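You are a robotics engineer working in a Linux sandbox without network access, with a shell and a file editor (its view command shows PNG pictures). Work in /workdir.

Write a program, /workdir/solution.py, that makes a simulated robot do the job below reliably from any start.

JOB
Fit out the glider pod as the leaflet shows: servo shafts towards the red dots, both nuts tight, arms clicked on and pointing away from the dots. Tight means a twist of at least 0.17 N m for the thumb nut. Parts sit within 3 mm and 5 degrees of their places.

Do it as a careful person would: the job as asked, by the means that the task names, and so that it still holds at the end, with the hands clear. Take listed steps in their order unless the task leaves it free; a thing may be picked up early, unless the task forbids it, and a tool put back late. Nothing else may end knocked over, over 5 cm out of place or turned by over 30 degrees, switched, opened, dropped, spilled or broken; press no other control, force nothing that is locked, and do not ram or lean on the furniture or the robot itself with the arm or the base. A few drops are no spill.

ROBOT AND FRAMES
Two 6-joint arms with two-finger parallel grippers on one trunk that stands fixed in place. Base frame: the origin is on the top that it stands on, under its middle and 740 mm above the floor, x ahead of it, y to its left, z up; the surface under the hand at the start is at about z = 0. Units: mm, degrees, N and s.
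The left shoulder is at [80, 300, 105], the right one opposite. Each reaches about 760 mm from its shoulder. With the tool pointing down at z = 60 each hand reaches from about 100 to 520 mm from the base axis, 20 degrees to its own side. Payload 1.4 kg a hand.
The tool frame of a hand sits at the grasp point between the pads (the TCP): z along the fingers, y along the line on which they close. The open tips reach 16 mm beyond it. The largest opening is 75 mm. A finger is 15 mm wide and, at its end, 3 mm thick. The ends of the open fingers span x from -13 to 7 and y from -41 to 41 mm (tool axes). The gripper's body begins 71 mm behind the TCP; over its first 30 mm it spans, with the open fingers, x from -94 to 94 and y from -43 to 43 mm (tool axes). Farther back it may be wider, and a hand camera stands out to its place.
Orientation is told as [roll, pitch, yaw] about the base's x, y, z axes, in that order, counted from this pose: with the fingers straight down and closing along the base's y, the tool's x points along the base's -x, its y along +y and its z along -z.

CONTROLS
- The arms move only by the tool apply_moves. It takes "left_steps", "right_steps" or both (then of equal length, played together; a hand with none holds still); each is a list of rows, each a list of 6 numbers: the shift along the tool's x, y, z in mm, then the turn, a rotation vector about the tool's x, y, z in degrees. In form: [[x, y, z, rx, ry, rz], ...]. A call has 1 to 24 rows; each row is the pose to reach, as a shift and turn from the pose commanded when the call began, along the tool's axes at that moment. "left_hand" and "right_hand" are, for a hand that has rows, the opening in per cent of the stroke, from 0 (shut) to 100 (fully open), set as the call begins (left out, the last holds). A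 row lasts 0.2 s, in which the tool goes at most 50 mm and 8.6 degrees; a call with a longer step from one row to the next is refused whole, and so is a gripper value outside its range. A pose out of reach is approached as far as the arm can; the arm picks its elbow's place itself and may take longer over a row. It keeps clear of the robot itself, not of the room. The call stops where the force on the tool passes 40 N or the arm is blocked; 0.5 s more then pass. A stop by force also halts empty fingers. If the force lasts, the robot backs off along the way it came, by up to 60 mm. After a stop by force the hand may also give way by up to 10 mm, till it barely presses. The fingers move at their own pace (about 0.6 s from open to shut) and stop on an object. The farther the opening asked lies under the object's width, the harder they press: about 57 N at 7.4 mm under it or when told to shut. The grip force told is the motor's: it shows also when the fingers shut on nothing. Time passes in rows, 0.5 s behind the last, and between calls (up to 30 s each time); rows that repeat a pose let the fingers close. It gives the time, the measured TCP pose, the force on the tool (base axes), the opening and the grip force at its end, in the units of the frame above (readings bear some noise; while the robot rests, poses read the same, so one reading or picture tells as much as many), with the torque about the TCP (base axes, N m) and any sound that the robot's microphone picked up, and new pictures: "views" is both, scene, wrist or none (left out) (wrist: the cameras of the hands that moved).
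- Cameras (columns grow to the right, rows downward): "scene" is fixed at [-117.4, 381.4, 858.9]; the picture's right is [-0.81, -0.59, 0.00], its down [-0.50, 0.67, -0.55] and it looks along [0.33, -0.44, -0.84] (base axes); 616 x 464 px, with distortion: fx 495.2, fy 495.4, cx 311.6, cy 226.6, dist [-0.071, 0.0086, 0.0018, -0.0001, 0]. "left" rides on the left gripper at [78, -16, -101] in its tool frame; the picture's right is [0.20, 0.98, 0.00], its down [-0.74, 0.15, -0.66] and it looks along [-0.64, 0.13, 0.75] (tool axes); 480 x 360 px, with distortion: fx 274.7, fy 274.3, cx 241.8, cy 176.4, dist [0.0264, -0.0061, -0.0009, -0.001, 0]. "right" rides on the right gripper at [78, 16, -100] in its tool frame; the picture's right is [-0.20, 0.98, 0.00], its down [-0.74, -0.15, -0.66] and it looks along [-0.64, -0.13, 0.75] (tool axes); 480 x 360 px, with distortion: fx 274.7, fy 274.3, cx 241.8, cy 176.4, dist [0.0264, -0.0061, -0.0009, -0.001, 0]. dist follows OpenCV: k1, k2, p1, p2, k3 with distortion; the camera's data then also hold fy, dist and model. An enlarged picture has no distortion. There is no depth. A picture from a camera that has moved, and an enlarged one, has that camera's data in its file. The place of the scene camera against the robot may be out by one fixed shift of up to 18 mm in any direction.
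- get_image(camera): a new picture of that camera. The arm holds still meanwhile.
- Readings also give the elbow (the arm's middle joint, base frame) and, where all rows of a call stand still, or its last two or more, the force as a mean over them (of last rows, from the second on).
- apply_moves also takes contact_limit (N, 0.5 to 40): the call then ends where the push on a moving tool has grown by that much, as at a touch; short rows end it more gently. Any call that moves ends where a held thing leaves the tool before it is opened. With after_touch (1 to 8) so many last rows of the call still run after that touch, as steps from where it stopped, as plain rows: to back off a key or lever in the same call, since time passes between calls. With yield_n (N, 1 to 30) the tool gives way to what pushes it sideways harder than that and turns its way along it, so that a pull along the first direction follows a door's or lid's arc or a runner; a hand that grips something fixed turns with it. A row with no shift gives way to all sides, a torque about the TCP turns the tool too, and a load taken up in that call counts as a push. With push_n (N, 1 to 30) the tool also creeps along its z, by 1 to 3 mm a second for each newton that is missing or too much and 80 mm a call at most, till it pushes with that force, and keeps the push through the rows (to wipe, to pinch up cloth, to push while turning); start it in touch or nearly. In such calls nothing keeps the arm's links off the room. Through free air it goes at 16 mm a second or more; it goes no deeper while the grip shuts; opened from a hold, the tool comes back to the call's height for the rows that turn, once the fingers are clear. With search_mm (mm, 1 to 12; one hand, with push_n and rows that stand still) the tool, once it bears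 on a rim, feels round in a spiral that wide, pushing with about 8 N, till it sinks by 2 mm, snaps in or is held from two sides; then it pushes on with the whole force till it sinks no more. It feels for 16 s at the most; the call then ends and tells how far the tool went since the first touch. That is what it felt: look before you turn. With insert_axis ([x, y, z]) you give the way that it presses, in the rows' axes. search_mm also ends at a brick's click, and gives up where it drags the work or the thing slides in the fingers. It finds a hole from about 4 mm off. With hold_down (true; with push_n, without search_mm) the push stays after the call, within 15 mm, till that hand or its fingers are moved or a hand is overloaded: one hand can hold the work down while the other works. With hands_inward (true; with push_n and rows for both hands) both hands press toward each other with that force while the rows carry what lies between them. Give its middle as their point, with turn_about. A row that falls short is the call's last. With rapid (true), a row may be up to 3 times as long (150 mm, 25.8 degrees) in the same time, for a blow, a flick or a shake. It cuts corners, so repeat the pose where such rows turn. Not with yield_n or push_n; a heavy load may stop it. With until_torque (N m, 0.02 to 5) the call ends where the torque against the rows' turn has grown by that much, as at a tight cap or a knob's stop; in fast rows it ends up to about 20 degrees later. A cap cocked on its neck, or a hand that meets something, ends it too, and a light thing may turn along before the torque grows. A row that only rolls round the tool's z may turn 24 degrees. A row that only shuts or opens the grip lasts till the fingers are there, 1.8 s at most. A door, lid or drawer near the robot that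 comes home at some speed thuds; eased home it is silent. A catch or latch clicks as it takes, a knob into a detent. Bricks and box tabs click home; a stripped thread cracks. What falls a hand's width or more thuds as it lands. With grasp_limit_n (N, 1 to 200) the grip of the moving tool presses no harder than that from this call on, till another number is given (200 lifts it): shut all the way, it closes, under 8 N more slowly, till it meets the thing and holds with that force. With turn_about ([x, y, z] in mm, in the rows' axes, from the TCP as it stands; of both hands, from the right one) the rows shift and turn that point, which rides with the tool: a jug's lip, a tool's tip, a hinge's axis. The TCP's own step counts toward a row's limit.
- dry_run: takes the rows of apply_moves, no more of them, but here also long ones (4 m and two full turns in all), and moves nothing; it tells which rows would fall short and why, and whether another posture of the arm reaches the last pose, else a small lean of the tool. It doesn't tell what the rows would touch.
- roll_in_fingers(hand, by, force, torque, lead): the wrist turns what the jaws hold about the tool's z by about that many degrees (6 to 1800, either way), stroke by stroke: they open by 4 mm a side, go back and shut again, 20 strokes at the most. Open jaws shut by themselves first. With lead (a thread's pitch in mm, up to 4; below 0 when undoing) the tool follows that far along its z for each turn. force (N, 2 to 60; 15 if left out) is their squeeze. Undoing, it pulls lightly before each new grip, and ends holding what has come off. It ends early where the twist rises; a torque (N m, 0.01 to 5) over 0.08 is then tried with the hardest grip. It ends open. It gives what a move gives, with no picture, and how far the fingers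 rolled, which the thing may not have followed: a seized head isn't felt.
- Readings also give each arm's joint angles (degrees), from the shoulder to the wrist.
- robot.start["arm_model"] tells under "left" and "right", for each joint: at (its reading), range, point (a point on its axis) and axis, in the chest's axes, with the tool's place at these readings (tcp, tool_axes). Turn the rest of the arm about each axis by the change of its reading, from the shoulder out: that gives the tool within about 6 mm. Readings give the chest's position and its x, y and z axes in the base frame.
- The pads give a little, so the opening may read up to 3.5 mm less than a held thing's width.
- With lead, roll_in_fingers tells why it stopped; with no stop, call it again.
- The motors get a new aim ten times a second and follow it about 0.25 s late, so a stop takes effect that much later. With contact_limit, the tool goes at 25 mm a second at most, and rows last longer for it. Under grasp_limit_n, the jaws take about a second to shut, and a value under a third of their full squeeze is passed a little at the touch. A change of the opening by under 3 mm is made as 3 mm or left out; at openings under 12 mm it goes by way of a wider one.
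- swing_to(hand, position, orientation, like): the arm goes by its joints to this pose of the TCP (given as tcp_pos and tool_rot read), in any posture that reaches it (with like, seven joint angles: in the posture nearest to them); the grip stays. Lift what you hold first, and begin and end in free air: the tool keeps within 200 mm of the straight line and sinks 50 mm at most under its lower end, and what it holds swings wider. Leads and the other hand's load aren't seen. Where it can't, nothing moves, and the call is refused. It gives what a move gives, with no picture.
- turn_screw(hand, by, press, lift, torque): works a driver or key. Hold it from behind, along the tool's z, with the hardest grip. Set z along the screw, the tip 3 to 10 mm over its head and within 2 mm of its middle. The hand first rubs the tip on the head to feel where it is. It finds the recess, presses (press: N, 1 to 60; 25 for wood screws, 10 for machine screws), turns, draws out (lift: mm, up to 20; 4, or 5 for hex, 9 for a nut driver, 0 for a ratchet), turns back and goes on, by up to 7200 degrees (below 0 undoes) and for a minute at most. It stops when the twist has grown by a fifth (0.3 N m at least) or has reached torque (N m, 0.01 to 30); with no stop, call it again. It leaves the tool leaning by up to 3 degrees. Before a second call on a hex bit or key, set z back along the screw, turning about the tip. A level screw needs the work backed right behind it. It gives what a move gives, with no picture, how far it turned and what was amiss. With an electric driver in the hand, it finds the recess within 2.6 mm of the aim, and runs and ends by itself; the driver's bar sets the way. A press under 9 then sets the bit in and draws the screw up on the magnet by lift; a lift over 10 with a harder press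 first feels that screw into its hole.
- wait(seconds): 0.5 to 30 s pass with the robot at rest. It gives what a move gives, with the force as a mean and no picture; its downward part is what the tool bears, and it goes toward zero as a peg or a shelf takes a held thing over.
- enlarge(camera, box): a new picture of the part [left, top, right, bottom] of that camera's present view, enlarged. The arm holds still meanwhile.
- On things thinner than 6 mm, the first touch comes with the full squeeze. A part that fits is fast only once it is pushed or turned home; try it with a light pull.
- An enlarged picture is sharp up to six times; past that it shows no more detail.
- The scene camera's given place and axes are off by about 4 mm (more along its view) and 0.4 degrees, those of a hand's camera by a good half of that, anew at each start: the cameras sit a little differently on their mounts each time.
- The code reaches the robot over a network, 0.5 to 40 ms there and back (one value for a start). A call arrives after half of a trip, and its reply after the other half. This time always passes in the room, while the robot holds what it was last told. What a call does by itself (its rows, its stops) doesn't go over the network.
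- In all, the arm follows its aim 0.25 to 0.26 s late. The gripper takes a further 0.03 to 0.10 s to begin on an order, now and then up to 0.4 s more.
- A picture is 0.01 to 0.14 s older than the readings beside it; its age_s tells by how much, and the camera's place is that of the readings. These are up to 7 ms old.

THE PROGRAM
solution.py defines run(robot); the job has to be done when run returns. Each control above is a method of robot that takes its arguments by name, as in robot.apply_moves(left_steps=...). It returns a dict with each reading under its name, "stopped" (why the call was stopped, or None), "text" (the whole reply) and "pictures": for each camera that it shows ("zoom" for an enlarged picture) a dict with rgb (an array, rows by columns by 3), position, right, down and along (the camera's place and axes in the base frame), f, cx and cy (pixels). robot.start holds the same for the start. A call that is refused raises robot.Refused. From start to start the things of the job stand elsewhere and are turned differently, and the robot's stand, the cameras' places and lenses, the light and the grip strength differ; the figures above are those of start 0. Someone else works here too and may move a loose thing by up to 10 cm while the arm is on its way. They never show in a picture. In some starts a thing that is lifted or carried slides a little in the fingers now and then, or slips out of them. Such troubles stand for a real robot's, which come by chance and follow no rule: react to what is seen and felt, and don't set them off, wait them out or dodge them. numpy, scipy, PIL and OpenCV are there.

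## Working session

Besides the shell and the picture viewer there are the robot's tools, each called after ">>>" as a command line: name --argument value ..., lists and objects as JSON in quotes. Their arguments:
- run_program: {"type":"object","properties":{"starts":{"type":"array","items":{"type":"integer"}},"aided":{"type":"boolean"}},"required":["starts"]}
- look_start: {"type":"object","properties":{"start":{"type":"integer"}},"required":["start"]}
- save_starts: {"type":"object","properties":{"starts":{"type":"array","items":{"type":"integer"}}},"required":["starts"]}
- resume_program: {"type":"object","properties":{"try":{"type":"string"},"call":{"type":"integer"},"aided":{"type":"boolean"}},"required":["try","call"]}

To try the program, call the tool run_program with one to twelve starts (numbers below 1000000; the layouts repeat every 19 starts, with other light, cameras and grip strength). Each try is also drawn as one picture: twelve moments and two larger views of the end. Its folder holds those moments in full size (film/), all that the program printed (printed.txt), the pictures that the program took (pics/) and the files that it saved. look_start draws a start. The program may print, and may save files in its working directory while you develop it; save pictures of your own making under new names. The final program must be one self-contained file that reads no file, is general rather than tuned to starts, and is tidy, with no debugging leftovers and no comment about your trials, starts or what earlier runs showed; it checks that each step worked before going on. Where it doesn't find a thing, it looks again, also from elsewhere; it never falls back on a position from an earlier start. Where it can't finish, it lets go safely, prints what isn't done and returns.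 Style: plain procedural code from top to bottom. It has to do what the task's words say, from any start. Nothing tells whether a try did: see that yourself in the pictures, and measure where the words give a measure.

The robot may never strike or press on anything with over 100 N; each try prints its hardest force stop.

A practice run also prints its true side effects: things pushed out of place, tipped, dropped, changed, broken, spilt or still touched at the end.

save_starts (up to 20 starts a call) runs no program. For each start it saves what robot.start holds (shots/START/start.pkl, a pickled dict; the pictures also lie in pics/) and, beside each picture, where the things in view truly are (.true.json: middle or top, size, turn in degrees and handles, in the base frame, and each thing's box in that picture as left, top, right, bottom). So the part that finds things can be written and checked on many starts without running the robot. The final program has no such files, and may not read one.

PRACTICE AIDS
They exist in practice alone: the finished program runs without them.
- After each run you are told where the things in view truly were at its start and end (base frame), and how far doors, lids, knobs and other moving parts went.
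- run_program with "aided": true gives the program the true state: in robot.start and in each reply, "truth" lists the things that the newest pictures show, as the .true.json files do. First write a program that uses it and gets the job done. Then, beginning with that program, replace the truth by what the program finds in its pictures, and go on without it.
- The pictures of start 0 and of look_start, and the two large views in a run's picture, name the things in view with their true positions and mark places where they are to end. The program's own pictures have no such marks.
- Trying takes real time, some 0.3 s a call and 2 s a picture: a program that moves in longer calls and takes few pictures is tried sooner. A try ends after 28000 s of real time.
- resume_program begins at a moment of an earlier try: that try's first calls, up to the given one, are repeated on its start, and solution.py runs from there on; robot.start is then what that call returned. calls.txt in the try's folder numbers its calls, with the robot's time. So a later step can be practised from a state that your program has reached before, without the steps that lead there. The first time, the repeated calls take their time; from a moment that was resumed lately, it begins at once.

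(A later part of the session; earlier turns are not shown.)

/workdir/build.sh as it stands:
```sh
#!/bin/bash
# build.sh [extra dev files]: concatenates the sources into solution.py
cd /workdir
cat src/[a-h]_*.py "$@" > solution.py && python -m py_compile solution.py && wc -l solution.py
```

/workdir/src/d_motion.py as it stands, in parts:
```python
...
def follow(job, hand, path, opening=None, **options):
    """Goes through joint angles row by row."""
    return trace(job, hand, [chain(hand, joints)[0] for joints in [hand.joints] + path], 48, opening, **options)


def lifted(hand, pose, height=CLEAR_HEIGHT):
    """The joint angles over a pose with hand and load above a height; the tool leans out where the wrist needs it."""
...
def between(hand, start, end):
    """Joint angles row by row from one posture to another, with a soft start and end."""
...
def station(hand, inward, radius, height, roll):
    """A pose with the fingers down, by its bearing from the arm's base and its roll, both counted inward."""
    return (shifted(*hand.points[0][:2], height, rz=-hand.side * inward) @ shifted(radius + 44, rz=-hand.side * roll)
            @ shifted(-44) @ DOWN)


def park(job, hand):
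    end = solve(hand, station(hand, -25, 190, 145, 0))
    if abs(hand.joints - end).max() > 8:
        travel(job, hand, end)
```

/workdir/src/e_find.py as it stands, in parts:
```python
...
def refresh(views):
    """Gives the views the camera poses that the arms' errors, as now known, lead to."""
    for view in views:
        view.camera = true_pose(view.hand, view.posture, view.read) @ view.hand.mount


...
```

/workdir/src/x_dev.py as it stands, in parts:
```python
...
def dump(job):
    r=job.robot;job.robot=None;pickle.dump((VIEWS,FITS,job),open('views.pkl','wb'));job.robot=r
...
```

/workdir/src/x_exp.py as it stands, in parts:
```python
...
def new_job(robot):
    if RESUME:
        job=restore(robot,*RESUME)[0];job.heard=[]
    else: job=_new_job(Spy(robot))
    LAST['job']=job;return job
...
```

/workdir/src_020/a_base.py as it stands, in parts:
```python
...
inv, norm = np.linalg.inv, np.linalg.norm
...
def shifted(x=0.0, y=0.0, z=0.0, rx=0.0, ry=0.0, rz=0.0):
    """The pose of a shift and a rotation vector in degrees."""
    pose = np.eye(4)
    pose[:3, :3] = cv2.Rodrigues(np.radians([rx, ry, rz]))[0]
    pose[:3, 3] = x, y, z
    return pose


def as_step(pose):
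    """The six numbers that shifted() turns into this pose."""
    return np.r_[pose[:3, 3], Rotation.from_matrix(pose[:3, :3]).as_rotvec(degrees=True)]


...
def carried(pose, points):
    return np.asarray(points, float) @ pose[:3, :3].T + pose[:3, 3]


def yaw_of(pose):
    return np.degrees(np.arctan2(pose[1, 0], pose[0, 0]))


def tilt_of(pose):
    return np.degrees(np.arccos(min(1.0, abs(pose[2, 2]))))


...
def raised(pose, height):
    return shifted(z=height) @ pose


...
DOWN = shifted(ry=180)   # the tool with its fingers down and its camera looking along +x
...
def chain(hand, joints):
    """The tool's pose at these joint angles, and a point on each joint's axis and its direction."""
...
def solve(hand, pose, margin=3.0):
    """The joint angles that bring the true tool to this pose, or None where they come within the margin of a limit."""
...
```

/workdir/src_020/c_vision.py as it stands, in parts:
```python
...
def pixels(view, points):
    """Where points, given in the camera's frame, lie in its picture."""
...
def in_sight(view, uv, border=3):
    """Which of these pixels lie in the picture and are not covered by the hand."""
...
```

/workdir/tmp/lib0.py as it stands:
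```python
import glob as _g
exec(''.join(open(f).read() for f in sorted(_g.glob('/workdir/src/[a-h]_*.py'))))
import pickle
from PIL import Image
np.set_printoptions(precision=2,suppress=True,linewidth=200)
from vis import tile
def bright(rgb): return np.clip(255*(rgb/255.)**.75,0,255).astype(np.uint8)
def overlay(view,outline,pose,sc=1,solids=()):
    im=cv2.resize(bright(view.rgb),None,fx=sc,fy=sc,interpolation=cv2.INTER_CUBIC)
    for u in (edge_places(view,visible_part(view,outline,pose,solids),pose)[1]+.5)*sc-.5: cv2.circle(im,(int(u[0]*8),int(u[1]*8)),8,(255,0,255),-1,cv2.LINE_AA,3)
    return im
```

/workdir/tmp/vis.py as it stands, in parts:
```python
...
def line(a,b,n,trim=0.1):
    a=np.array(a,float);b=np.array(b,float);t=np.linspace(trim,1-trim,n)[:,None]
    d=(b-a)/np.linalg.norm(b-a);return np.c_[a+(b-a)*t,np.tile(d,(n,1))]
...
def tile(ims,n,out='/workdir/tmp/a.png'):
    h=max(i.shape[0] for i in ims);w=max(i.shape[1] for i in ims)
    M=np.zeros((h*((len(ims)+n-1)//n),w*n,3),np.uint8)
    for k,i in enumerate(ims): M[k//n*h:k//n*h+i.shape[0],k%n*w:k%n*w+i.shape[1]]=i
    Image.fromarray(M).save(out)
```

View /workdir/tmp/a.png

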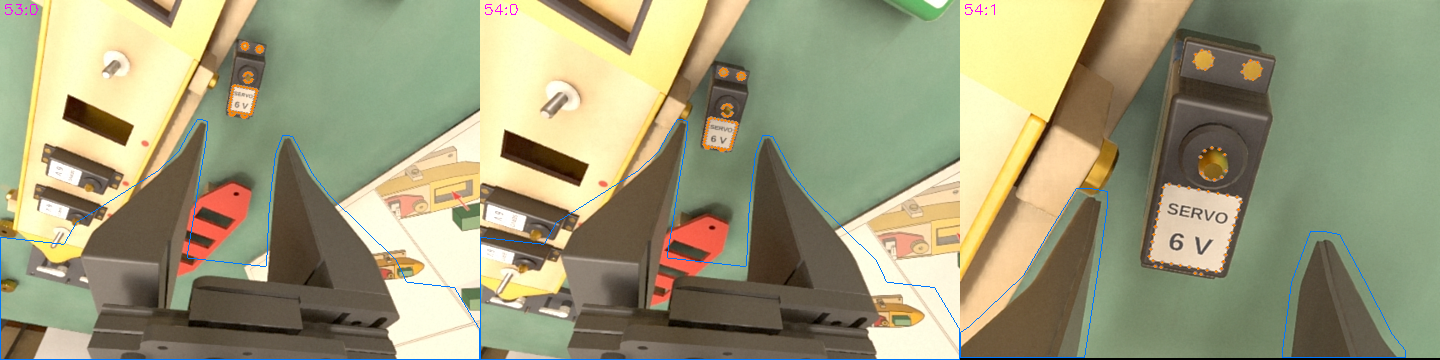

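```bash
cd /workdir && awk '/WAY #356/{f=1} f' runs/022_start112/log.txt | sed -E 's/ M \[.*\] w/ w/' | cut -c1-170 | head -24; cd tmp; cat > t_j.py <<'E'
from lib0 import *
import sys
V,F,job=pickle.load(open(f'/workdir/runs/{sys.argv[1]}/views.pkl','rb'))
for i in map(int,sys.argv[2:]):
    v=V[i][0];h=[h for h in job.hands if h.name==v.hand][0];T=v.camera@inv(h.mount)
    ax=v.posture[2];print(i,v.hand,T[:3,3],'yaw',yaw_of(T@DOWN).round(),'tilt',tilt_of(T).round(),'joint pts',v.posture[1][[0,2,3,4]].round().tolist())
E
OMP_NUM_THREADS=1 python t_j.py 022_start112 77 78 79 80 81 82
```

```text
WAY #356 nut right 24 -24 False [ 124.6  -200.32   -1.37] 91.84
    v80 find_again sh 0.58 51 [ 1.2  -1.34  8.24 -0.    0.   -0.01]
    v80 find_again sh 0.58 51 [ 1.19 -1.35  8.15 -0.    0.   -0.01]
  #363 apply_moves   right hand out of reach, approached as far as the arm can: row 2 (row 2: the arm would meet the robot's body; short by 8.0 mm and 0.0 degrees)
    v81 find_again sh 0.65 57 [ 1.05  0.12  0.79  0.   -0.   -0.  ]
    v81 find_again sh 0.64 56 [ 1.04  0.11  0.76  0.   -0.   -0.  ]
  #367 apply_moves   right hand out of reach, approached as far as the arm can: row 1 (row 1: the arm would meet the robot's body; short by 7.0 mm and 0.0 degrees)
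  #368 apply_moves   right hand out of reach, approached as far as the arm can: row 1 (row 1: the arm would meet the robot's body; short by 3.0 mm and 0.0 degrees)
    shut dz 45.91 [ 17.58   1.34 -41.76] 0.00
  #371 pick False  F [ 0.5 -0.6 -1.3] w 44.30 0.00 t 425.20
WAY #371 nut right 24 0 True [ 125.75 -198.04    7.67] 91.83
    v82 find_again sh 0.76 67 [ 0.31  1.04 -1.84 -0.    0.    0.  ]
    v82 find_again sh 0.75 66 [ 0.32  1.06 -1.78 -0.    0.    0.  ]
  #377 apply_moves   right hand out of reach, approached as far as the arm can: row 3 (row 3: the arm would meet the robot's body; short by 15.0 mm and 0.0 degrees)
    v83 find_again sh 0.73 64 [ 0.23 -0.88 -3.09  0.   -0.    0.  ]
    v83 find_again sh 0.70 62 [ 0.19 -0.93 -3.21  0.   -0.    0.  ]
  #381 apply_moves   right hand out of reach, approached as far as the arm can: row 1 (row 1: the arm would meet the robot's body; short by 6.0 mm and 0.0 degrees)
  #382 apply_moves   right hand out of reach, approached as far as the arm can: row 1 (row 1: the arm would meet the robot's body; short by 4.0 mm and 0.0 degrees)
    shut dz 33.52 [ -0.99   1.67 -33.33] 0.00
  #385 pick False  F [ 0.2 -0.7 -1.4] w 44.30 0.00 t 437.20
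WAY #385 nut right 24 0 True [ 125.57 -197.5     2.73] 91.83
    v84 find_again sh 0.77 68 [-1.2   0.25  3.15  0.   -0.   -0.  ]
    v84 find_again sh 0.77 68 [-1.21  0.24  3.18  0.   -0.   -0.  ]
  #392 apply_moves   right hand out of reach, approached as far as the arm can: row 3 (row 3: the arm would meet the robot's body; short by 15.0 mm and 0.0 degrees)
77 right [184.45   2.64  88.98] yaw 91.0 tilt 1.0 joint pts [[60.0, -300.0, 64.0], [98.0, -189.0, 351.0], [178.0, 49.0, 332.0], [191.0, 87.0, 258.0]]
78 right [184.14   2.52  91.51] yaw 91.0 tilt 0.0 joint pts [[60.0, -300.0, 64.0], [97.0, -189.0, 351.0], [178.0, 49.0, 335.0], [191.0, 87.0, 261.0]]
79 right [184.49   2.68  91.3 ] yaw 92.0 tilt 1.0 joint pts [[60.0, -300.0, 64.0], [98.0, -189.0, 350.0], [179.0, 50.0, 333.0], [192.0, 87.0, 259.0]]
80 right [ 130.47 -202.46  114.18] yaw -28.0 tilt 24.0 joint pts [[60.0, -300.0, 64.0], [3.0, -317.0, 357.0], [242.0, -247.0, 316.0], [256.0, -243.0, 234.0]]
81 right [ 132.98 -201.06   73.71] yaw -28.0 tilt 24.0 joint pts [[60.0, -300.0, 64.0], [17.0, -313.0, 361.0], [244.0, -245.0, 275.0], [258.0, -241.0, 193.0]]
82 right [ 127.08 -198.72  114.2 ] yaw -28.0 tilt 0.0 joint pts [[60.0, -300.0, 64.0], [-34.0, -375.0, 329.0], [162.0, -218.0, 354.0], [193.0, -194.0, 279.0]]
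```

```bash
cd /workdir && cat > src/x_dry.py <<'E'

def run(robot):
    job=new_job(robot);R=[]
    for hand in job.hands: park(job,hand) if 0 else follow(job,hand,between(hand,hand.joints,solve(hand,station(hand,-25,190,145,0))))
    for name,x,y in (('right',129,-355),('right',121,-199),('right',149,-111),('right',52,-100),('left',101,48),('left',129,-355)):
        hand=job.hands[name=='right']
        for lean in (0,-12,-24,-34,-45,-55,24,45):
            for turn in range(0,360,20):
                tool=shifted(x,y,4.5+0.08*abs(lean),rz=turn)@shifted(ry=-lean)@shifted(z=15)@DOWN
                q=solve(hand,tool,1);q2=solve(hand,raised(tool,18),1)
                if q is None or q2 is None: continue
                up=lifted(hand,tool)
                if up is None: up=q2
                path=[hand.joints+(up-hand.joints)*s for s in (.17,.33,.5,.67,.83,1)]+[q2,q]
                here=chain(hand,hand.joints)[0]
                rows=[as_step(inv(here)@chain(hand,j)[0]).tolist() for j in path]
                try: r=robot.dry_run(**{name+'_steps':rows})
                except robot.Refused as e: r={'text':'REFUSED %s'%e}
                R.append((name,x,y,lean,turn,q,r))
    pickle.dump(R,open('R.pkl','wb'))
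E
./build.sh src/x_dev.py src/x_dry.py; cd tmp; cat > t_ortho.py <<'E'
from lib0 import *
import sys
V,F,job=pickle.load(open(f'/workdir/runs/022_start118/views.pkl','rb'));hands={h.name:h for h in job.hands}
vs=[SimpleNamespace(**{**vars(v[0]),'hand':hands[v[0].hand]}) for v in V[:36] if len(v)==1];refresh(vs)
P=job.pod.pose;out=[]
for h in (0,20,45):
    X,Y=np.meshgrid(np.arange(-110,110,.5),np.arange(-230,260,.5),indexing='ij')
    pts=carried(P,np.dstack([X,Y,0*X+h]));best=np.full(X.shape,-1.);im=np.zeros(X.shape+(3,),np.uint8)
    for v in vs:
        s=carried(inv(v.camera),pts);uv=pixels(v,s).astype(np.float32);d=v.camera[:3,3]-pts
        sc=np.where((s[...,2]>50)&in_sight(v,uv),d[...,2]/norm(d,axis=2),-1);m=sc>best
        im[m]=bright(cv2.remap(v.rgb,uv,None,1))[m];best=np.maximum(best,sc)
    for y in range(-200,260,50): cv2.line(im,(2*(y+230),0),(2*(y+230),12),(255,0,255));cv2.putText(im,str(y),(2*(y+230)-12,24),0,.4,(255,0,255))
    for x in range(-100,110,20): cv2.line(im,(0,2*(x+110)),(10,2*(x+110)),(255,0,255));cv2.putText(im,str(x),(12,2*(x+110)+4),0,.4,(255,0,255))
    out.append(im)
Image.fromarray(np.vstack(out[1:])).save('a.png')
E
OMP_NUM_THREADS=1 python t_ortho.py
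```

```text
1395 solution.py
```

>>> run_program --starts '[112]'

```text
start 112: the program ran to its end; ended at 15 s after 345 calls; force stops 0; side effects: none; picture: runs/023_start112/film.png
truly, at the start (base frame, mm): standard servo middle [256.0, 293.0, 23.0], turned 45.0 degrees; standard servo middle [258.0, 108.0, 23.0], turned 21.0 degrees; standard servo middle [320.0, 121.0, 23.0], turned -161.0 degrees; clamp frame middle [314.0, -85.0, 18.0], turned -90.0 degrees; receiver battery middle [290.0, 211.0, 15.0], turned -170.0 degrees; servo arm middle [286.0, -243.0, 21.0], turned -90.0 degrees; thumb nut middle [121.0, -199.0, 7.0], turned -40.0 degrees; thumb nut middle [129.0, -355.0, 7.0], turned 127.0 degrees; top spar middle [294.0, 343.0, 15.0], turned 0.0 degrees; top spar middle [294.0, 374.0, 15.0], turned 0.0 degrees; trailing edge strip middle [294.0, 405.0, 18.0], turned 0.0 degrees; leading edge strip middle [294.0, 436.0, 20.0], turned 0.0 degrees; slotted spar middle [294.0, 467.0, 19.0], turned 0.0 degrees; slotted spar middle [294.0, 498.0, 19.0], turned 0.0 degrees; glider leaflet middle [527.0, 70.0, 133.0], turned -96.0 degrees
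truly, at the end (base frame, mm): standard servo middle [256.0, 293.0, 23.0], turned 45.0 degrees; standard servo middle [258.0, 108.0, 23.0], turned 21.0 degrees; standard servo middle [320.0, 121.0, 23.0], turned -161.0 degrees; clamp frame middle [314.0, -85.0, 18.0], turned -90.0 degrees; receiver battery middle [290.0, 211.0, 15.0], turned -170.0 degrees; servo arm middle [234.0, -243.0, 21.0], turned -90.0 degrees; servo arm middle [286.0, -243.0, 21.0], turned -90.0 degrees; thumb nut middle [121.0, -199.0, 7.0], turned -40.0 degrees; thumb nut middle [129.0, -355.0, 7.0], turned 127.0 degrees; top spar middle [294.0, 374.0, 15.0], turned 0.0 degrees; trailing edge strip middle [294.0, 405.0, 18.0], turned 0.0 degrees; top spar middle [294.0, 343.0, 15.0], turned 0.0 degrees; leading edge strip middle [294.0, 436.0, 20.0], turned 0.0 degrees; slotted spar middle [294.0, 467.0, 19.0], turned 0.0 degrees; slotted spar middle [294.0, 498.0, 19.0], turned 0.0 degrees; wing joiner rod middle [367.0, 625.0, 24.0], turned -90.0 degrees
```

View /workdir/tmp/a.png

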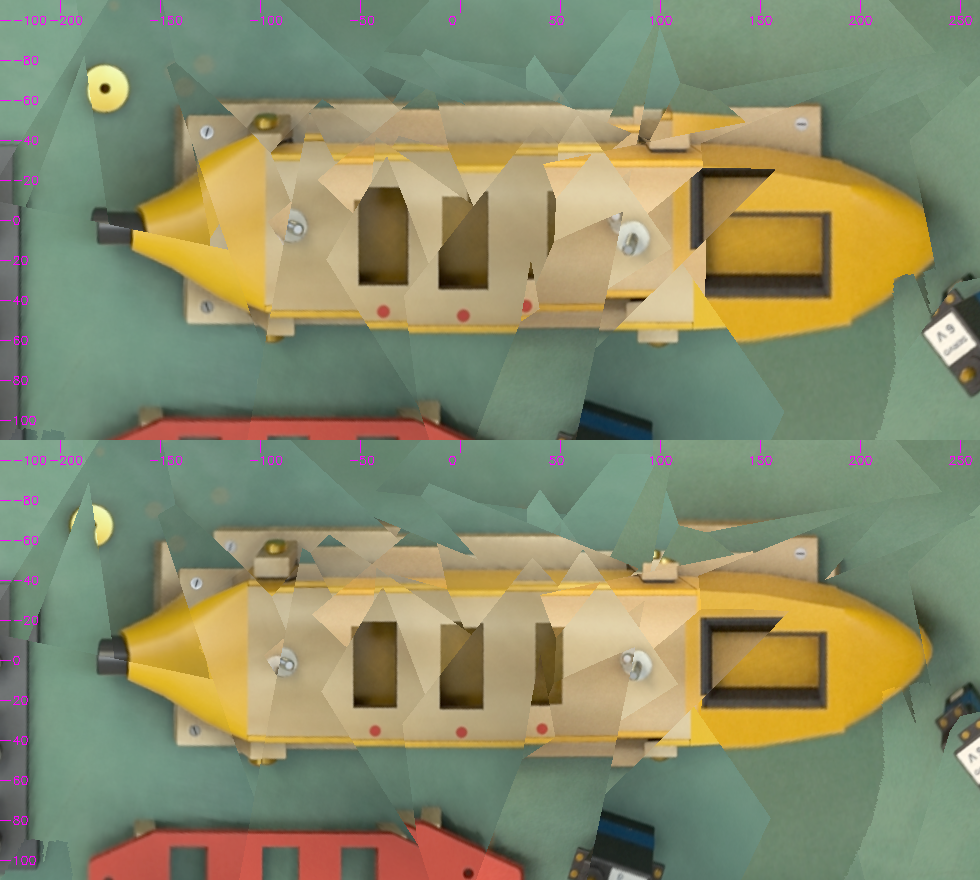

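```bash
cd /workdir && python - <<'E'
import pickle,re,collections,numpy as np
R=pickle.load(open('runs/023_start112/R.pkl','rb'))
print(R[0][6]);print([r[6] for r in R if 'body' in r[6]['text']][5]);print([r[6] for r in R if 'body' not in r[6]['text']][5])
G=collections.defaultdict(list)
for name,x,y,lean,turn,q,r in R:
    t=r['text'];rows=re.findall(r'row (\d+): ([^;]*); short by ([\d.]+)',t)
    last=[a for a in rows if a[0]=='8']
    G[name,x,y,lean].append('%d:%s'%(turn,'ok' if not rows else ('%s%.0f'%(last[0][1][14:15] if 'meet' in last[0][1] else 'J',float(last[0][2])) if last else 'w')))
for k,v in G.items(): print(k,' '.join(v))
print(collections.Counter(re.sub(r'[\d.]+','N',m) for r in R for m in re.findall(r'row \d+: ([^;]*);',r[6]['text'])))
E
```

```text
{'stopped': None, 'text': "right hand would fall short: row 6, 7, 8 (row 6: the arm would meet the robot's body; short by 3.0 mm and 1.0 degrees; no clear posture reaches the last pose from here; it does with the tool turned by [0.0, 30.0, 0.0] degrees about the base axes)", 'right hand would fall short': "row 6, 7, 8 (row 6: the arm would meet the robot's body; short by 3.0 mm and 1.0 degrees; no clear posture reaches the last pose from here; it does with the tool turned by [0.0, 30.0, 0.0] degrees about the base axes)", 'pictures': {}}
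{'stopped': None, 'text': "right hand would fall short: row 7, 8 (row 7: the arm would meet the robot's body; short by 58.0 mm and 0.0 degrees; no clear posture reaches the last pose from here; it does with the tool turned by [-22.0, 19.0, 6.0] degrees about the base axes)", 'right hand would fall short': "row 7, 8 (row 7: the arm would meet the robot's body; short by 58.0 mm and 0.0 degrees; no clear posture reaches the last pose from here; it does with the tool turned by [-22.0, 19.0, 6.0] degrees about the base axes)", 'pictures': {}}
{'stopped': None, 'text': 'every row is in reach', 'every row is in reach': '', 'pictures': {}}
('right', 129, -355, -12) 0:w 20:w 260:w 280:w 300:w 320:w 340:w
('right', 129, -355, -24) 0:w 20:w 40:w 240:w 260:w 280:w 300:w 320:w 340:w
('right', 129, -355, -34) 0:m18 20:w 40:w 240:w 260:w 280:w 300:w 320:w 340:w
('right', 129, -355, -45) 0:ok 20:ok 40:m18 60:w 220:w 240:w 260:w 280:w 300:w 320:w 340:w
('right', 129, -355, -55) 0:ok 20:ok 40:ok 60:w 220:w 240:w 260:w 280:w 300:w 320:w 340:ok
('right', 121, -199, 0) 0:w 20:ok 40:m12 60:w 80:w 100:w 120:w
('right', 121, -199, -12) 0:ok 20:ok 40:ok 60:w 80:w 100:w 120:w 140:w 340:w
('right', 121, -199, -24) 0:ok 20:ok 40:ok 60:ok 80:w 100:w 120:w 140:w 320:w 340:w
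('right', 121, -199, -34) 0:ok 20:ok 40:ok 60:ok 80:w 100:w 120:w 140:w 160:w 320:w 340:ok
('right', 121, -199, -45) 0:ok 20:ok 40:ok 60:ok 80:w 100:w 120:w 140:w 160:w 320:w 340:ok
('right', 121, -199, -55) 0:ok 20:ok 40:ok 60:ok 80:w 100:w 120:w 140:w 160:w 320:w 340:ok
('right', 121, -199, 24) 320:w
('right', 149, -111, 0) 0:ok 20:ok 40:ok 60:ok 80:ok 100:ok 120:ok 140:ok 160:w 180:w 300:ok 320:ok 340:ok
('right', 149, -111, -12) 0:ok 20:ok 40:ok 60:ok 80:ok 100:ok 120:ok 140:ok 160:w 180:w 200:w 300:ok 320:ok 340:ok
('right', 149, -111, -24) 0:ok 20:ok 40:ok 60:ok 80:ok 100:ok 120:ok 140:ok 160:w 180:w 300:ok 320:ok 340:ok
('right', 149, -111, -34) 0:ok 20:ok 40:ok 60:ok 80:ok 100:ok 120:w 140:m11 160:w 180:w 320:ok 340:ok
('right', 149, -111, -45) 0:ok 20:ok 120:w 140:w 160:w 180:w 320:ok 340:ok
('right', 149, -111, -55) 0:ok 140:w 160:w 180:w 300:ok 320:ok 340:ok
('right', 149, -111, 24) 0:ok 20:ok 40:ok 60:ok 80:w 100:ok 120:ok 140:ok 160:w 320:ok 340:ok
('right', 149, -111, 45) 0:ok 120:ok 140:ok
('right', 52, -100, 0) 0:ok 20:ok 40:ok 60:m13 80:w 100:w 120:m19 140:w 160:w 180:w 200:w 220:w 340:ok
('right', 52, -100, -12) 0:ok 20:ok 40:ok 60:m18 80:w 100:w 120:w 140:w 160:w 180:w 200:w 220:w 320:m9 340:ok
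('right', 52, -100, -24) 0:ok 20:ok 40:ok 60:w 80:w 100:w 120:w 140:w 160:w 180:w 200:w 340:ok
('right', 52, -100, -34) 0:ok 20:ok 40:ok 60:w 80:w 100:w 120:w 140:w 160:w 180:w 200:w 340:ok
('right', 52, -100, -45) 0:ok 20:ok 40:ok 140:w 160:w 180:w 200:w 340:ok
('right', 52, -100, -55) 0:ok 20:ok 160:w 180:w 200:w 340:ok
('right', 52, -100, 24) 0:w 20:ok 40:ok 60:ok 80:ok 120:ok 140:ok 160:w 180:w
('right', 52, -100, 45) 20:ok 160:w
('left', 101, 48, 0) 0:ok 20:ok 40:ok 160:w 180:w 200:w 220:w 240:w 260:w 280:ok 300:ok 320:ok 340:ok
('left', 101, 48, -12) 0:ok 20:ok 40:ok 160:w 180:w 200:w 220:w 240:w 260:w 280:ok 300:ok 320:ok 340:ok
('left', 101, 48, -24) 0:ok 20:ok 40:ok 160:w 180:w 200:w 220:w 240:w 260:w 280:m7 300:ok 320:ok 340:ok
('left', 101, 48, -34) 0:ok 20:ok 40:ok 160:w 180:w 200:w 220:w 240:w 320:ok 340:ok
('left', 101, 48, -45) 0:ok 20:ok 40:ok 160:w 180:w 200:w 220:w 340:ok
('left', 101, 48, -55) 0:ok 20:ok 40:ok 160:w 180:w 200:w
('left', 101, 48, 24) 0:w 20:w 180:w 200:w 220:ok 240:ok 260:ok 280:ok 300:ok 320:ok 340:ok
('left', 101, 48, 45) 0:w 200:w 220:ok 340:w
('left', 129, -355, 45) 280:w
Counter({"the arm would meet the robot's body": 129, 'joint N at its end (N is at the shoulder)': 51, 'joint N, N at its end (N is at the shoulder)': 2, 'the arm would meet the other arm': 1})
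```

```bash
cd /workdir && cat > tmp/t_slide.py <<'E'
import glob,re,sys,numpy as np
n=0
for f in sorted(sum((glob.glob(f'/workdir/runs/{r}*/log.txt') for r in sys.argv[1:]),[])):
    kind=None;out=[];first=False
    for l in open(f):
        if l.startswith('WAY'): kind=l.split()[2]
        if 'pick True' in l: first=True;n+=1
        m=re.match(r'\s+(v\d+) find_held sh (\S+) \d+ \[(.*)\]',l)
        if m and first:
            d=np.array(m[3].split(),float);first=False
            if (np.linalg.norm(d[:3])>0.7 or np.linalg.norm(d[3:])>1.2): out.append('%s %s %s %s'%(kind,m[1],m[2],np.round(d,1)))
    if out: print(f.split('/')[3],*out[:5],sep=' ; ')
print(n,'carries')
E
python tmp/t_slide.py 020 022; cd tmp; cat > t_near.py <<'E'
# t_near.py RUN x y first n : crops of the views from index first on that show this table point from nearest
from lib0 import *
import sys
ims=[]
for a in sys.argv[1:]:
    run,x,y,first,n=a.split(',');V,F,job=pickle.load(open(f'/workdir/runs/{run}/views.pkl','rb'));p=np.array([float(x),float(y),10]);c=[]
    for i in range(int(first),len(V)):
        v=V[i][0];s=carried(inv(v.camera),p);uv=pixels(v,s)
        if s[2]>50 and in_sight(v,uv[None],40)[0]: c.append((norm(s),i,uv))
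    for d,i,uv in sorted(c,key=lambda t:t[0])[:int(n)]:
        im=cv2.resize(cv2.getRectSubPix(bright(V[i][0].rgb),(160,120),tuple(map(float,uv))),(400,300),interpolation=cv2.INTER_CUBIC);cv2.putText(im,'%s v%d'%(run[-3:],i),(3,14),0,.5,(255,0,255));ims.append(im)
tile(ims,3)
E
OMP_NUM_THREADS=1 python t_near.py 022_start121,295,312,59,2 022_start123,418,172,149,2 022_start114,183,-250,95,2
```

```text
020_start100 ; servo v60 0.82 [-0.9  0.2  1.2 -0.1 -1.  -0. ]
020_start101 ; servo v47 0.76 [-0.7  0.2  0.9 -0.3 -0.3 -0.3]
022_start114 ; nut v97 0.62 [ 0.8 -0.1 -0.   0.  -0.   0.1]
022_start119 ; arm v108 0.70 [-0.   0.4  0.   0.   0.  -1.5]
022_start126 ; servo v55 0.90 [-0.5  0.1  0.6  0.2 -0.6  0. ] ; arm v120 0.65 [ 0.1  0.3 -0.  -0.  -0.  -1.6]
215 carries
```

View /workdir/tmp/a.png

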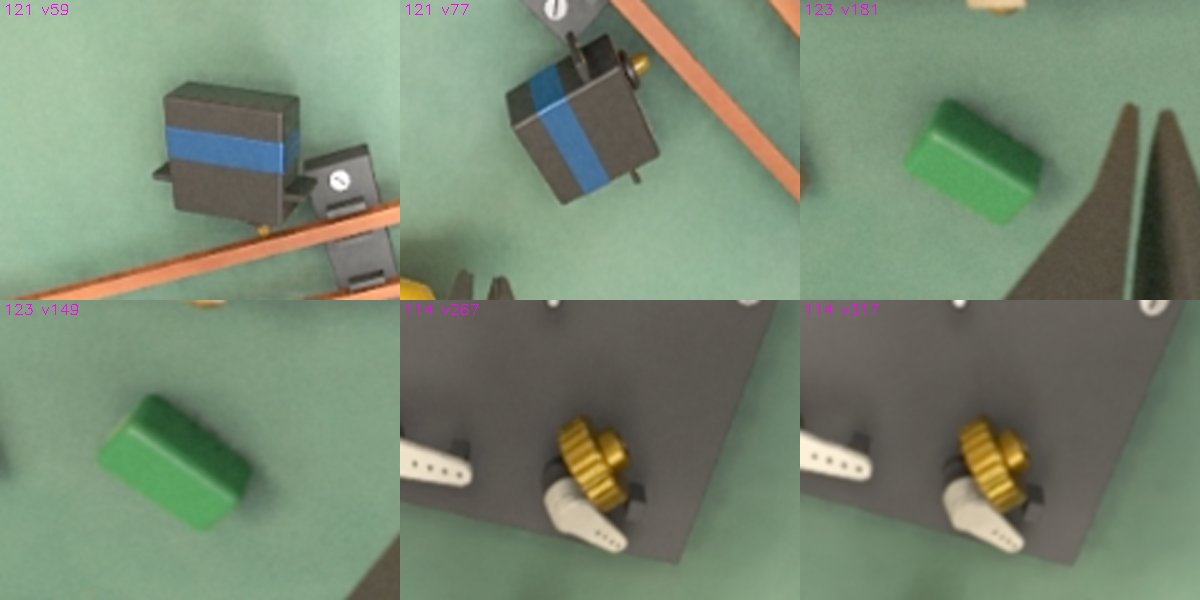

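```bash
cd /workdir && ls && wc -l src/*.py && cat build.sh dev.sh
```

```text
__pycache__
build.sh
dev.sh
pics
runs
shots
solution.py
src
src_020
start0
tmp
  175 src/a_base.py
  127 src/b_edges.py
  198 src/c_vision.py
  152 src/d_motion.py
  209 src/e_find.py
  215 src/f_handle.py
  171 src/g_fit.py
   84 src/h_main.py
   44 src/x_dev.py
   20 src/x_dry.py
   45 src/x_exp.py
   30 src/x_pos.py
    1 src/x_res.py
 1471 total
#!/bin/bash
# build.sh [extra dev files]: concatenates the sources into solution.py
cd /workdir
cat src/[a-h]_*.py "$@" > solution.py && python -m py_compile solution.py && wc -l solution.py
#!/bin/bash
# dev.sh [RUN CALL]: builds the logging version, optionally resuming from a checkpoint
cd /workdir
if [ -n "$1" ]; then echo "RESUME=('$1',$2)" > src/x_res.py; else echo "RESUME=None" > src/x_res.py; fi
./build.sh src/x_dev.py src/x_exp.py src/x_res.py; date
```

```bash
cd /workdir && cat src/a_base.py src/b_edges.py
```

```text
"""Fits out the glider pod: servos, clamp frame, thumb nuts, servo arms and battery.

Poses are 4 x 4 matrices in the base frame (mm). A hand has a read pose, which the motors report,
and a true pose, which is worked out from what its camera sees of the pod.
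"""
from types import SimpleNamespace

import cv2
import numpy as np
from scipy.optimize import least_squares
from scipy.spatial.transform import Rotation

inv, norm = np.linalg.inv, np.linalg.norm


# ---------------------------------------------------------------- poses

def shifted(x=0.0, y=0.0, z=0.0, rx=0.0, ry=0.0, rz=0.0):
    """The pose of a shift and a rotation vector in degrees."""
    pose = np.eye(4)
    pose[:3, :3] = cv2.Rodrigues(np.radians([rx, ry, rz]))[0]
    pose[:3, 3] = x, y, z
    return pose


def as_step(pose):
    """The six numbers that shifted() turns into this pose."""
    return np.r_[pose[:3, 3], Rotation.from_matrix(pose[:3, :3]).as_rotvec(degrees=True)]


def turned_about(point, turn):
    pose = shifted(0, 0, 0, *turn)
    pose[:3, 3] = point - pose[:3, :3] @ point
    return pose


def carried(pose, points):
    return np.asarray(points, float) @ pose[:3, :3].T + pose[:3, 3]


def yaw_of(pose):
    return np.degrees(np.arctan2(pose[1, 0], pose[0, 0]))


def tilt_of(pose):
    return np.degrees(np.arccos(min(1.0, abs(pose[2, 2]))))


def levelled(pose):
    return shifted(*pose[:3, 3], rz=yaw_of(pose))


def raised(pose, height):
    return shifted(z=height) @ pose


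def apart(one, other):
    """The level distance between two poses."""
    return norm(one[:2, 3] - other[:2, 3])


def wrapped(angle):
    return (angle + 180) % 360 - 180


DOWN = shifted(ry=180)   # the tool with its fingers down and its camera looking along +x


# ---------------------------------------------------------------- the arms' kinematics

CAMERA_PLACE = {"left": (78.3, -15.8, -100.7), "right": (78.3, 15.8, -100.7)}
# Spread of the errors: six joint offsets, four joints' sag, the base's shift and tilt, the camera's seat.
ERROR_SPREAD = np.r_[[1.5] * 6, 0.2, 0.3, 1.0, 1.0, 8, 8, 4, 0.8, 0.8, 1.5, 0.7, 1.0, [0.3] * 3]


def new_hand(start, name):
    model = start["arm_model"][name]
    real = [i for i, axis in enumerate(model["axis"]) if any(axis)]
    chest = np.array(start["chest position"])
    axes = np.array(model["axis"])[real]
    tool = np.eye(4)
    tool[:3, :3] = Rotation.from_matrix(np.array(model["tool_axes"]).T).as_matrix()
    tool[:3, 3] = chest + model["tcp"]
    hand = SimpleNamespace(
        name=name, side=1 if name == "left" else -1, real=real, tool_at=tool,
        at=np.array(model["at"])[real], limits=np.array(model["range"])[real],
        points=np.array(model["point"])[real] + chest, axes=axes / norm(axes, axis=1)[:, None],
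        errors=np.zeros(len(ERROR_SPREAD)), sightings=[], patch=np.eye(4), held=None)
    take_readings(hand, start)
    hand.mount = inv(hand.read) @ stated_camera(start["pictures"][name])
    hand.mount[:3, 3] = CAMERA_PLACE[name]
    return hand


def take_readings(hand, reply):
    hand.read = shifted(*reply[hand.name + "_tcp_pos"])
    hand.read[:3, :3] = Rotation.from_euler("xyz", reply[hand.name + "_tool_rot"], degrees=True).as_matrix()
    hand.read = hand.read @ DOWN
    hand.joints = np.array(reply[hand.name + "_joint angles"])[hand.real]
    hand.width = reply[hand.name + "_gripper_width"]
    if hand.held:
        hand.held.pose = true_tool(hand) @ hand.held.in_hand


def stated_camera(picture):
    pose = shifted(*picture["position"])
    pose[:3, :3] = Rotation.from_matrix(np.c_[picture["right"], picture["down"], picture["along"]]).as_matrix()
    return pose


def chain(hand, joints):
    """The tool's pose at these joint angles, and a point on each joint's axis and its direction."""
    pose, points, axes = np.eye(4), [], []
    for point, axis, angle in zip(hand.points, hand.axes, joints - hand.at):
        points.append(pose[:3, :3] @ point + pose[:3, 3])
        axes.append(pose[:3, :3] @ axis)
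        pose = pose @ turned_about(point, axis * angle)
    return pose @ hand.tool_at, np.array(points), np.array(axes)


def arm_error(posture, errors):
    """What takes a read pose to the true one in this posture, as chain() gives it."""
    tool, points, axes = posture
    weight_at = carried(tool, (-35, 0, -120))
    loads = np.cross(weight_at - points, (0, 0, -0.012))
    angles = errors[:6] + np.r_[0, errors[6:10], 0] * (loads * axes).sum(1)
    pose = shifted(*errors[10:13]) @ turned_about(points[0], (*errors[13:15], 0))
    for point, axis, angle in zip(points, axes, angles):
        pose = pose @ turned_about(point, axis * angle)
    return pose


def true_pose(hand, posture, read):
    return hand.patch @ arm_error(posture, hand.errors) @ read @ shifted(*hand.errors[15:])


def true_tool(hand):
    return true_pose(hand, chain(hand, hand.joints), hand.read)


def bearing(hand, point):
    """The direction from the arm's base to a point, in degrees."""
    return np.degrees(np.arctan2(*(point - hand.points[0])[1::-1]))


def solve(hand, pose, margin=3.0):
    """The joint angles that bring the true tool to this pose, or None where they come within the margin of a limit."""
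    azimuth = bearing(hand, carried(pose, (-44, 0, 0)))
    roll = wrapped(yaw_of(pose @ DOWN) - azimuth)
    if abs(roll) > 150:
        return None
    joints = np.array([azimuth * hand.axes[0, 2], 25, 85, 60, 90, roll * hand.axes[5, 2]])
    for _ in range(10):
        tool, points, axes = posture = chain(hand, joints)
        now = true_pose(hand, posture, tool)
        miss = np.r_[pose[:3, 3] - now[:3, 3], np.degrees(cv2.Rodrigues(pose[:3, :3] @ now[:3, :3].T)[0][:, 0])]
        if abs(miss).max() < 0.1:
            inside = (joints > hand.limits[:, 0] + margin) & (joints < hand.limits[:, 1] - margin)
            return joints if inside.all() and 30 < joints[2] < 150 and 25 < joints[4] < 155 else None
        slopes = np.r_[np.radians(np.cross(axes, now[:3, 3] - points)).T, axes.T]
        step = np.linalg.lstsq(slopes, miss, rcond=None)[0]
        joints = joints + step * min(1, 30 / abs(step).max())
    return None


def calibrate(hand):
    """Fits the arm's errors to all places where its camera was found to be."""
    def misses(errors):
        rows = [errors / ERROR_SPREAD]
        for posture, read, seen in hand.sightings:
            miss = as_step(inv(seen) @ arm_error(posture, errors) @ read @ shifted(*errors[15:]))
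            rows.append(miss / (0.5, 0.5, 0.5, 0.2, 0.2, 0.15))
        return np.concatenate(rows)
    hand.errors = least_squares(misses, hand.errors, loss="soft_l1", f_scale=2.0, max_nfev=8).x
    hand.patch = np.eye(4)


# ---------------------------------------------------------------- the things' outlines
# An outline is a list of edge points: place, direction along and inward, the height of the edge where its
# wall faces the camera, and the mix of red, green and blue that rises from the outside to the inside.
# A solid is a box: its pose and its half sizes.

BRIGHT, DARK, ANY = np.ones(3) / 3, -np.ones(3) / 3, np.zeros(3)
RED, BLUE, BRASS = np.array([0.8, -0.8, 0.0]), np.array([-0.25, -0.25, 0.8]), np.array([0.7, 0.0, -0.7])
YELLOW = np.array([0.05, 0.3, -0.9])
DECK = 56.2
POCKETS = (-45, 0, 45)
STUDS = (-90, 90)
BAY = 152


def edge(start, end, height, colour, foot=None, gap=3.0):
    """Points along a level edge that has the inside on its left."""
    start, end = np.array(start, float), np.array(end, float)
    length = norm(end - start)
    count = max(2, round(length / gap))
    dx, dy = (end - start) / length
    return np.array([[*(start + (end - start) * (k + 0.5) / count), height, dx, dy, 0, -dy, dx, 0,
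                      height if foot is None else foot, *colour] for k in range(count)])


def polygon(corners, height, colour, foot=None, gap=3.0):
    return np.vstack([edge(a, b, height, colour, foot, gap) for a, b in zip(corners, corners[1:] + corners[:1])])


def box_corners(x, y, half_x, half_y):
    return [(x - half_x, y - half_y), (x + half_x, y - half_y), (x + half_x, y + half_y), (x - half_x, y + half_y)]


def circle(x, y, radius, height, colour, foot=None, count=12, arc=(0, 360)):
    angles = np.radians(arc[0] + (arc[1] - arc[0]) * (np.arange(count) + 0.5) / count)
    return np.array([[x + radius * c, y + radius * s, height, -s, c, 0, -c, -s, 0,
                      height if foot is None else foot, *colour] for c, s in zip(np.cos(angles), np.sin(angles))])


def ridge(corners, inward, colour, gap=2.0):
    """Points along a line through corners in space."""
    rows = []
    for start, end in zip(np.array(corners[:-1], float), np.array(corners[1:], float)):
        count = max(2, round(norm(end - start) / gap))
        for k in range(count):
            point = start + (end - start) * (k + 0.5) / count
            rows.append([*point, *(end - start) / norm(end - start), *inward, point[2], *colour])
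    return np.array(rows)


def solid(xs, ys, zs):
    limits = np.array([xs, ys, zs], float)
    return shifted(*limits.mean(1)), abs(limits[:, 1] - limits[:, 0]) / 2


def finger_outline(width):
    rows = []
    for side in (-1, 1):
        back = [(6.5, side * (width / 2 + y), z) for y, z in ((3.25, 12.4), (5.65, -0.7), (7.9, -12.1), (13.2, -24.6))]
        pad = [(x, side * width / 2, z) for x, z in ((4.5, 15), (-4.3, 14.9), (-6.1, 13), (-16.5, 1.4), (-23.5, -8.4))]
        rows += [ridge(back, (0, -side, 0), DARK), ridge(pad, (0, side, 0), DARK)]
    return np.vstack(rows)


def finger_sections(width, side):
    """The corners of a finger's cross-sections from its tip up, in the tool frame."""
    return np.array([[(x, side * (width / 2 + y), z) for x in (6.5, rear) for y in (0, thick)]
                     for z, rear, thick in ((15, -5.5, 3), (2, -17, 5.5), (-12, -27, 8), (-25, -34, 13), (-52, -52, 30),
                                            (-72, -60, 30))])


def pod_outline():
    rows = [polygon(box_corners(0, BAY, 18.4, 30), DECK, DARK, gap=5),
            polygon(box_corners(0, 2.5, 35, 112.5), DECK, BLUE, gap=8)]
    for y in POCKETS:
        rows += [polygon(box_corners(0, y, 20.3, 10.3), DECK, DARK), circle(31, y, 2.6, DECK, RED, count=8)]
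    return np.vstack(rows + [circle(0, y, 7, DECK + 1.5, BLUE, DECK) for y in STUDS])


def servo_outline():
    rows = [polygon(box_corners(-7.95, 0, 9.55, 8.05), 39.1, BRIGHT, gap=2), circle(10.1, 0, 2.45, 45.3, BRASS, 41.7, count=10)]
    for end in (-1, 1):
        rows += [circle(end * 24, y, 1.85, 29.4, BRASS, count=8) for y in (-4.8, 4.8)]
        for height, up in ((10.7, 1), (20.6, -1)):
            rows += [ridge([(-17, end * 10.1, height), (17, end * 10.1, height)], (0, 0, up), BLUE, 5),
                     ridge([(end * 20.1, -7, height), (end * 20.1, 7, height)], (0, 0, up), BLUE, 5)]
    return np.vstack(rows)


def frame_outline():
    corners = [(64, -28), (101, -11), (101, 11), (64, 28)]
    rows = [polygon(corners + [(-x, -y) for x, y in corners], 4, RED, 0, gap=6)]
    rows += [polygon(box_corners(x, 0, 10.65, 20.65), 0, -RED, 4, gap=4) for x in POCKETS]
    return np.vstack(rows + [circle(x, 0, 3, 4, DARK, count=8) for x in STUDS])


def nut_outline():
    return np.vstack([circle(0, 0, 12, 13, YELLOW, 5.4, count=32), circle(0, 0, 2.85, 13, ANY)])


def arm_outline():
    rows = [circle(0, 0, 5.8, 9.7, BRIGHT, 0, count=14, arc=(-120, 120)), edge((-27, 1), (-27, -1), 9.5, BRIGHT, 6.5),
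            edge((-6, 4.55), (-23, 2.9), 9.5, BRIGHT, 6.5, gap=2), edge((-23, -2.9), (-6, -4.55), 9.5, BRIGHT, 6.5, gap=2)]
    return np.vstack(rows + [circle(x, 0, 0.8, 9.5, DARK, count=4) for x in (-12, -16, -20, -24)])


def battery_outline():
    rows = []
    for end in (-1, 1):
        rows += [edge((end * 21, -end * 6), (end * 21, end * 6), 29, BRIGHT, gap=1.2),
                 edge((end * 18, end * 8.85), (-end * 18, end * 8.85), 29, BRIGHT, gap=2.5)]
    return np.vstack(rows)


OUTLINES = {"pod": pod_outline(), "servo": servo_outline(), "frame": frame_outline(), "nut": nut_outline(),
            "arm": arm_outline(), "battery": battery_outline()}
SOLIDS = {
    "pod": [solid((-38, 38), (-135, 185), (0, DECK)), solid((-24, 24), (-175, 215), (0, 50))],
    "servo": [solid((-20, 20), (-10, 10), (0, 39)), solid((-27, 27), (-8.8, 8.8), (26.8, 29.4))],
    "frame": [solid((end * x0, end * x1), (-y, y), (0, 4)) for end in (-1, 1)
              for x0, x1, y in ((9, 36, 28), (54, 70, 28), (70, 86, 22), (86, 101, 15))]
    + [solid((-66, 66), (side * 19, side * 29), (0, 4)) for side in (-1, 1)],
    "nut": [solid((-9, 9), (-9, 9), (0, 13))],
    "arm": [solid((-4.5, 4.5), (-4.5, 4.5), (0, 9.5)), solid((-26, 0), (-3, 3), (6.5, 9.5))],
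    "battery": [solid((-26, 26), (-14.5, 14.5), (0, 29))],
}
```

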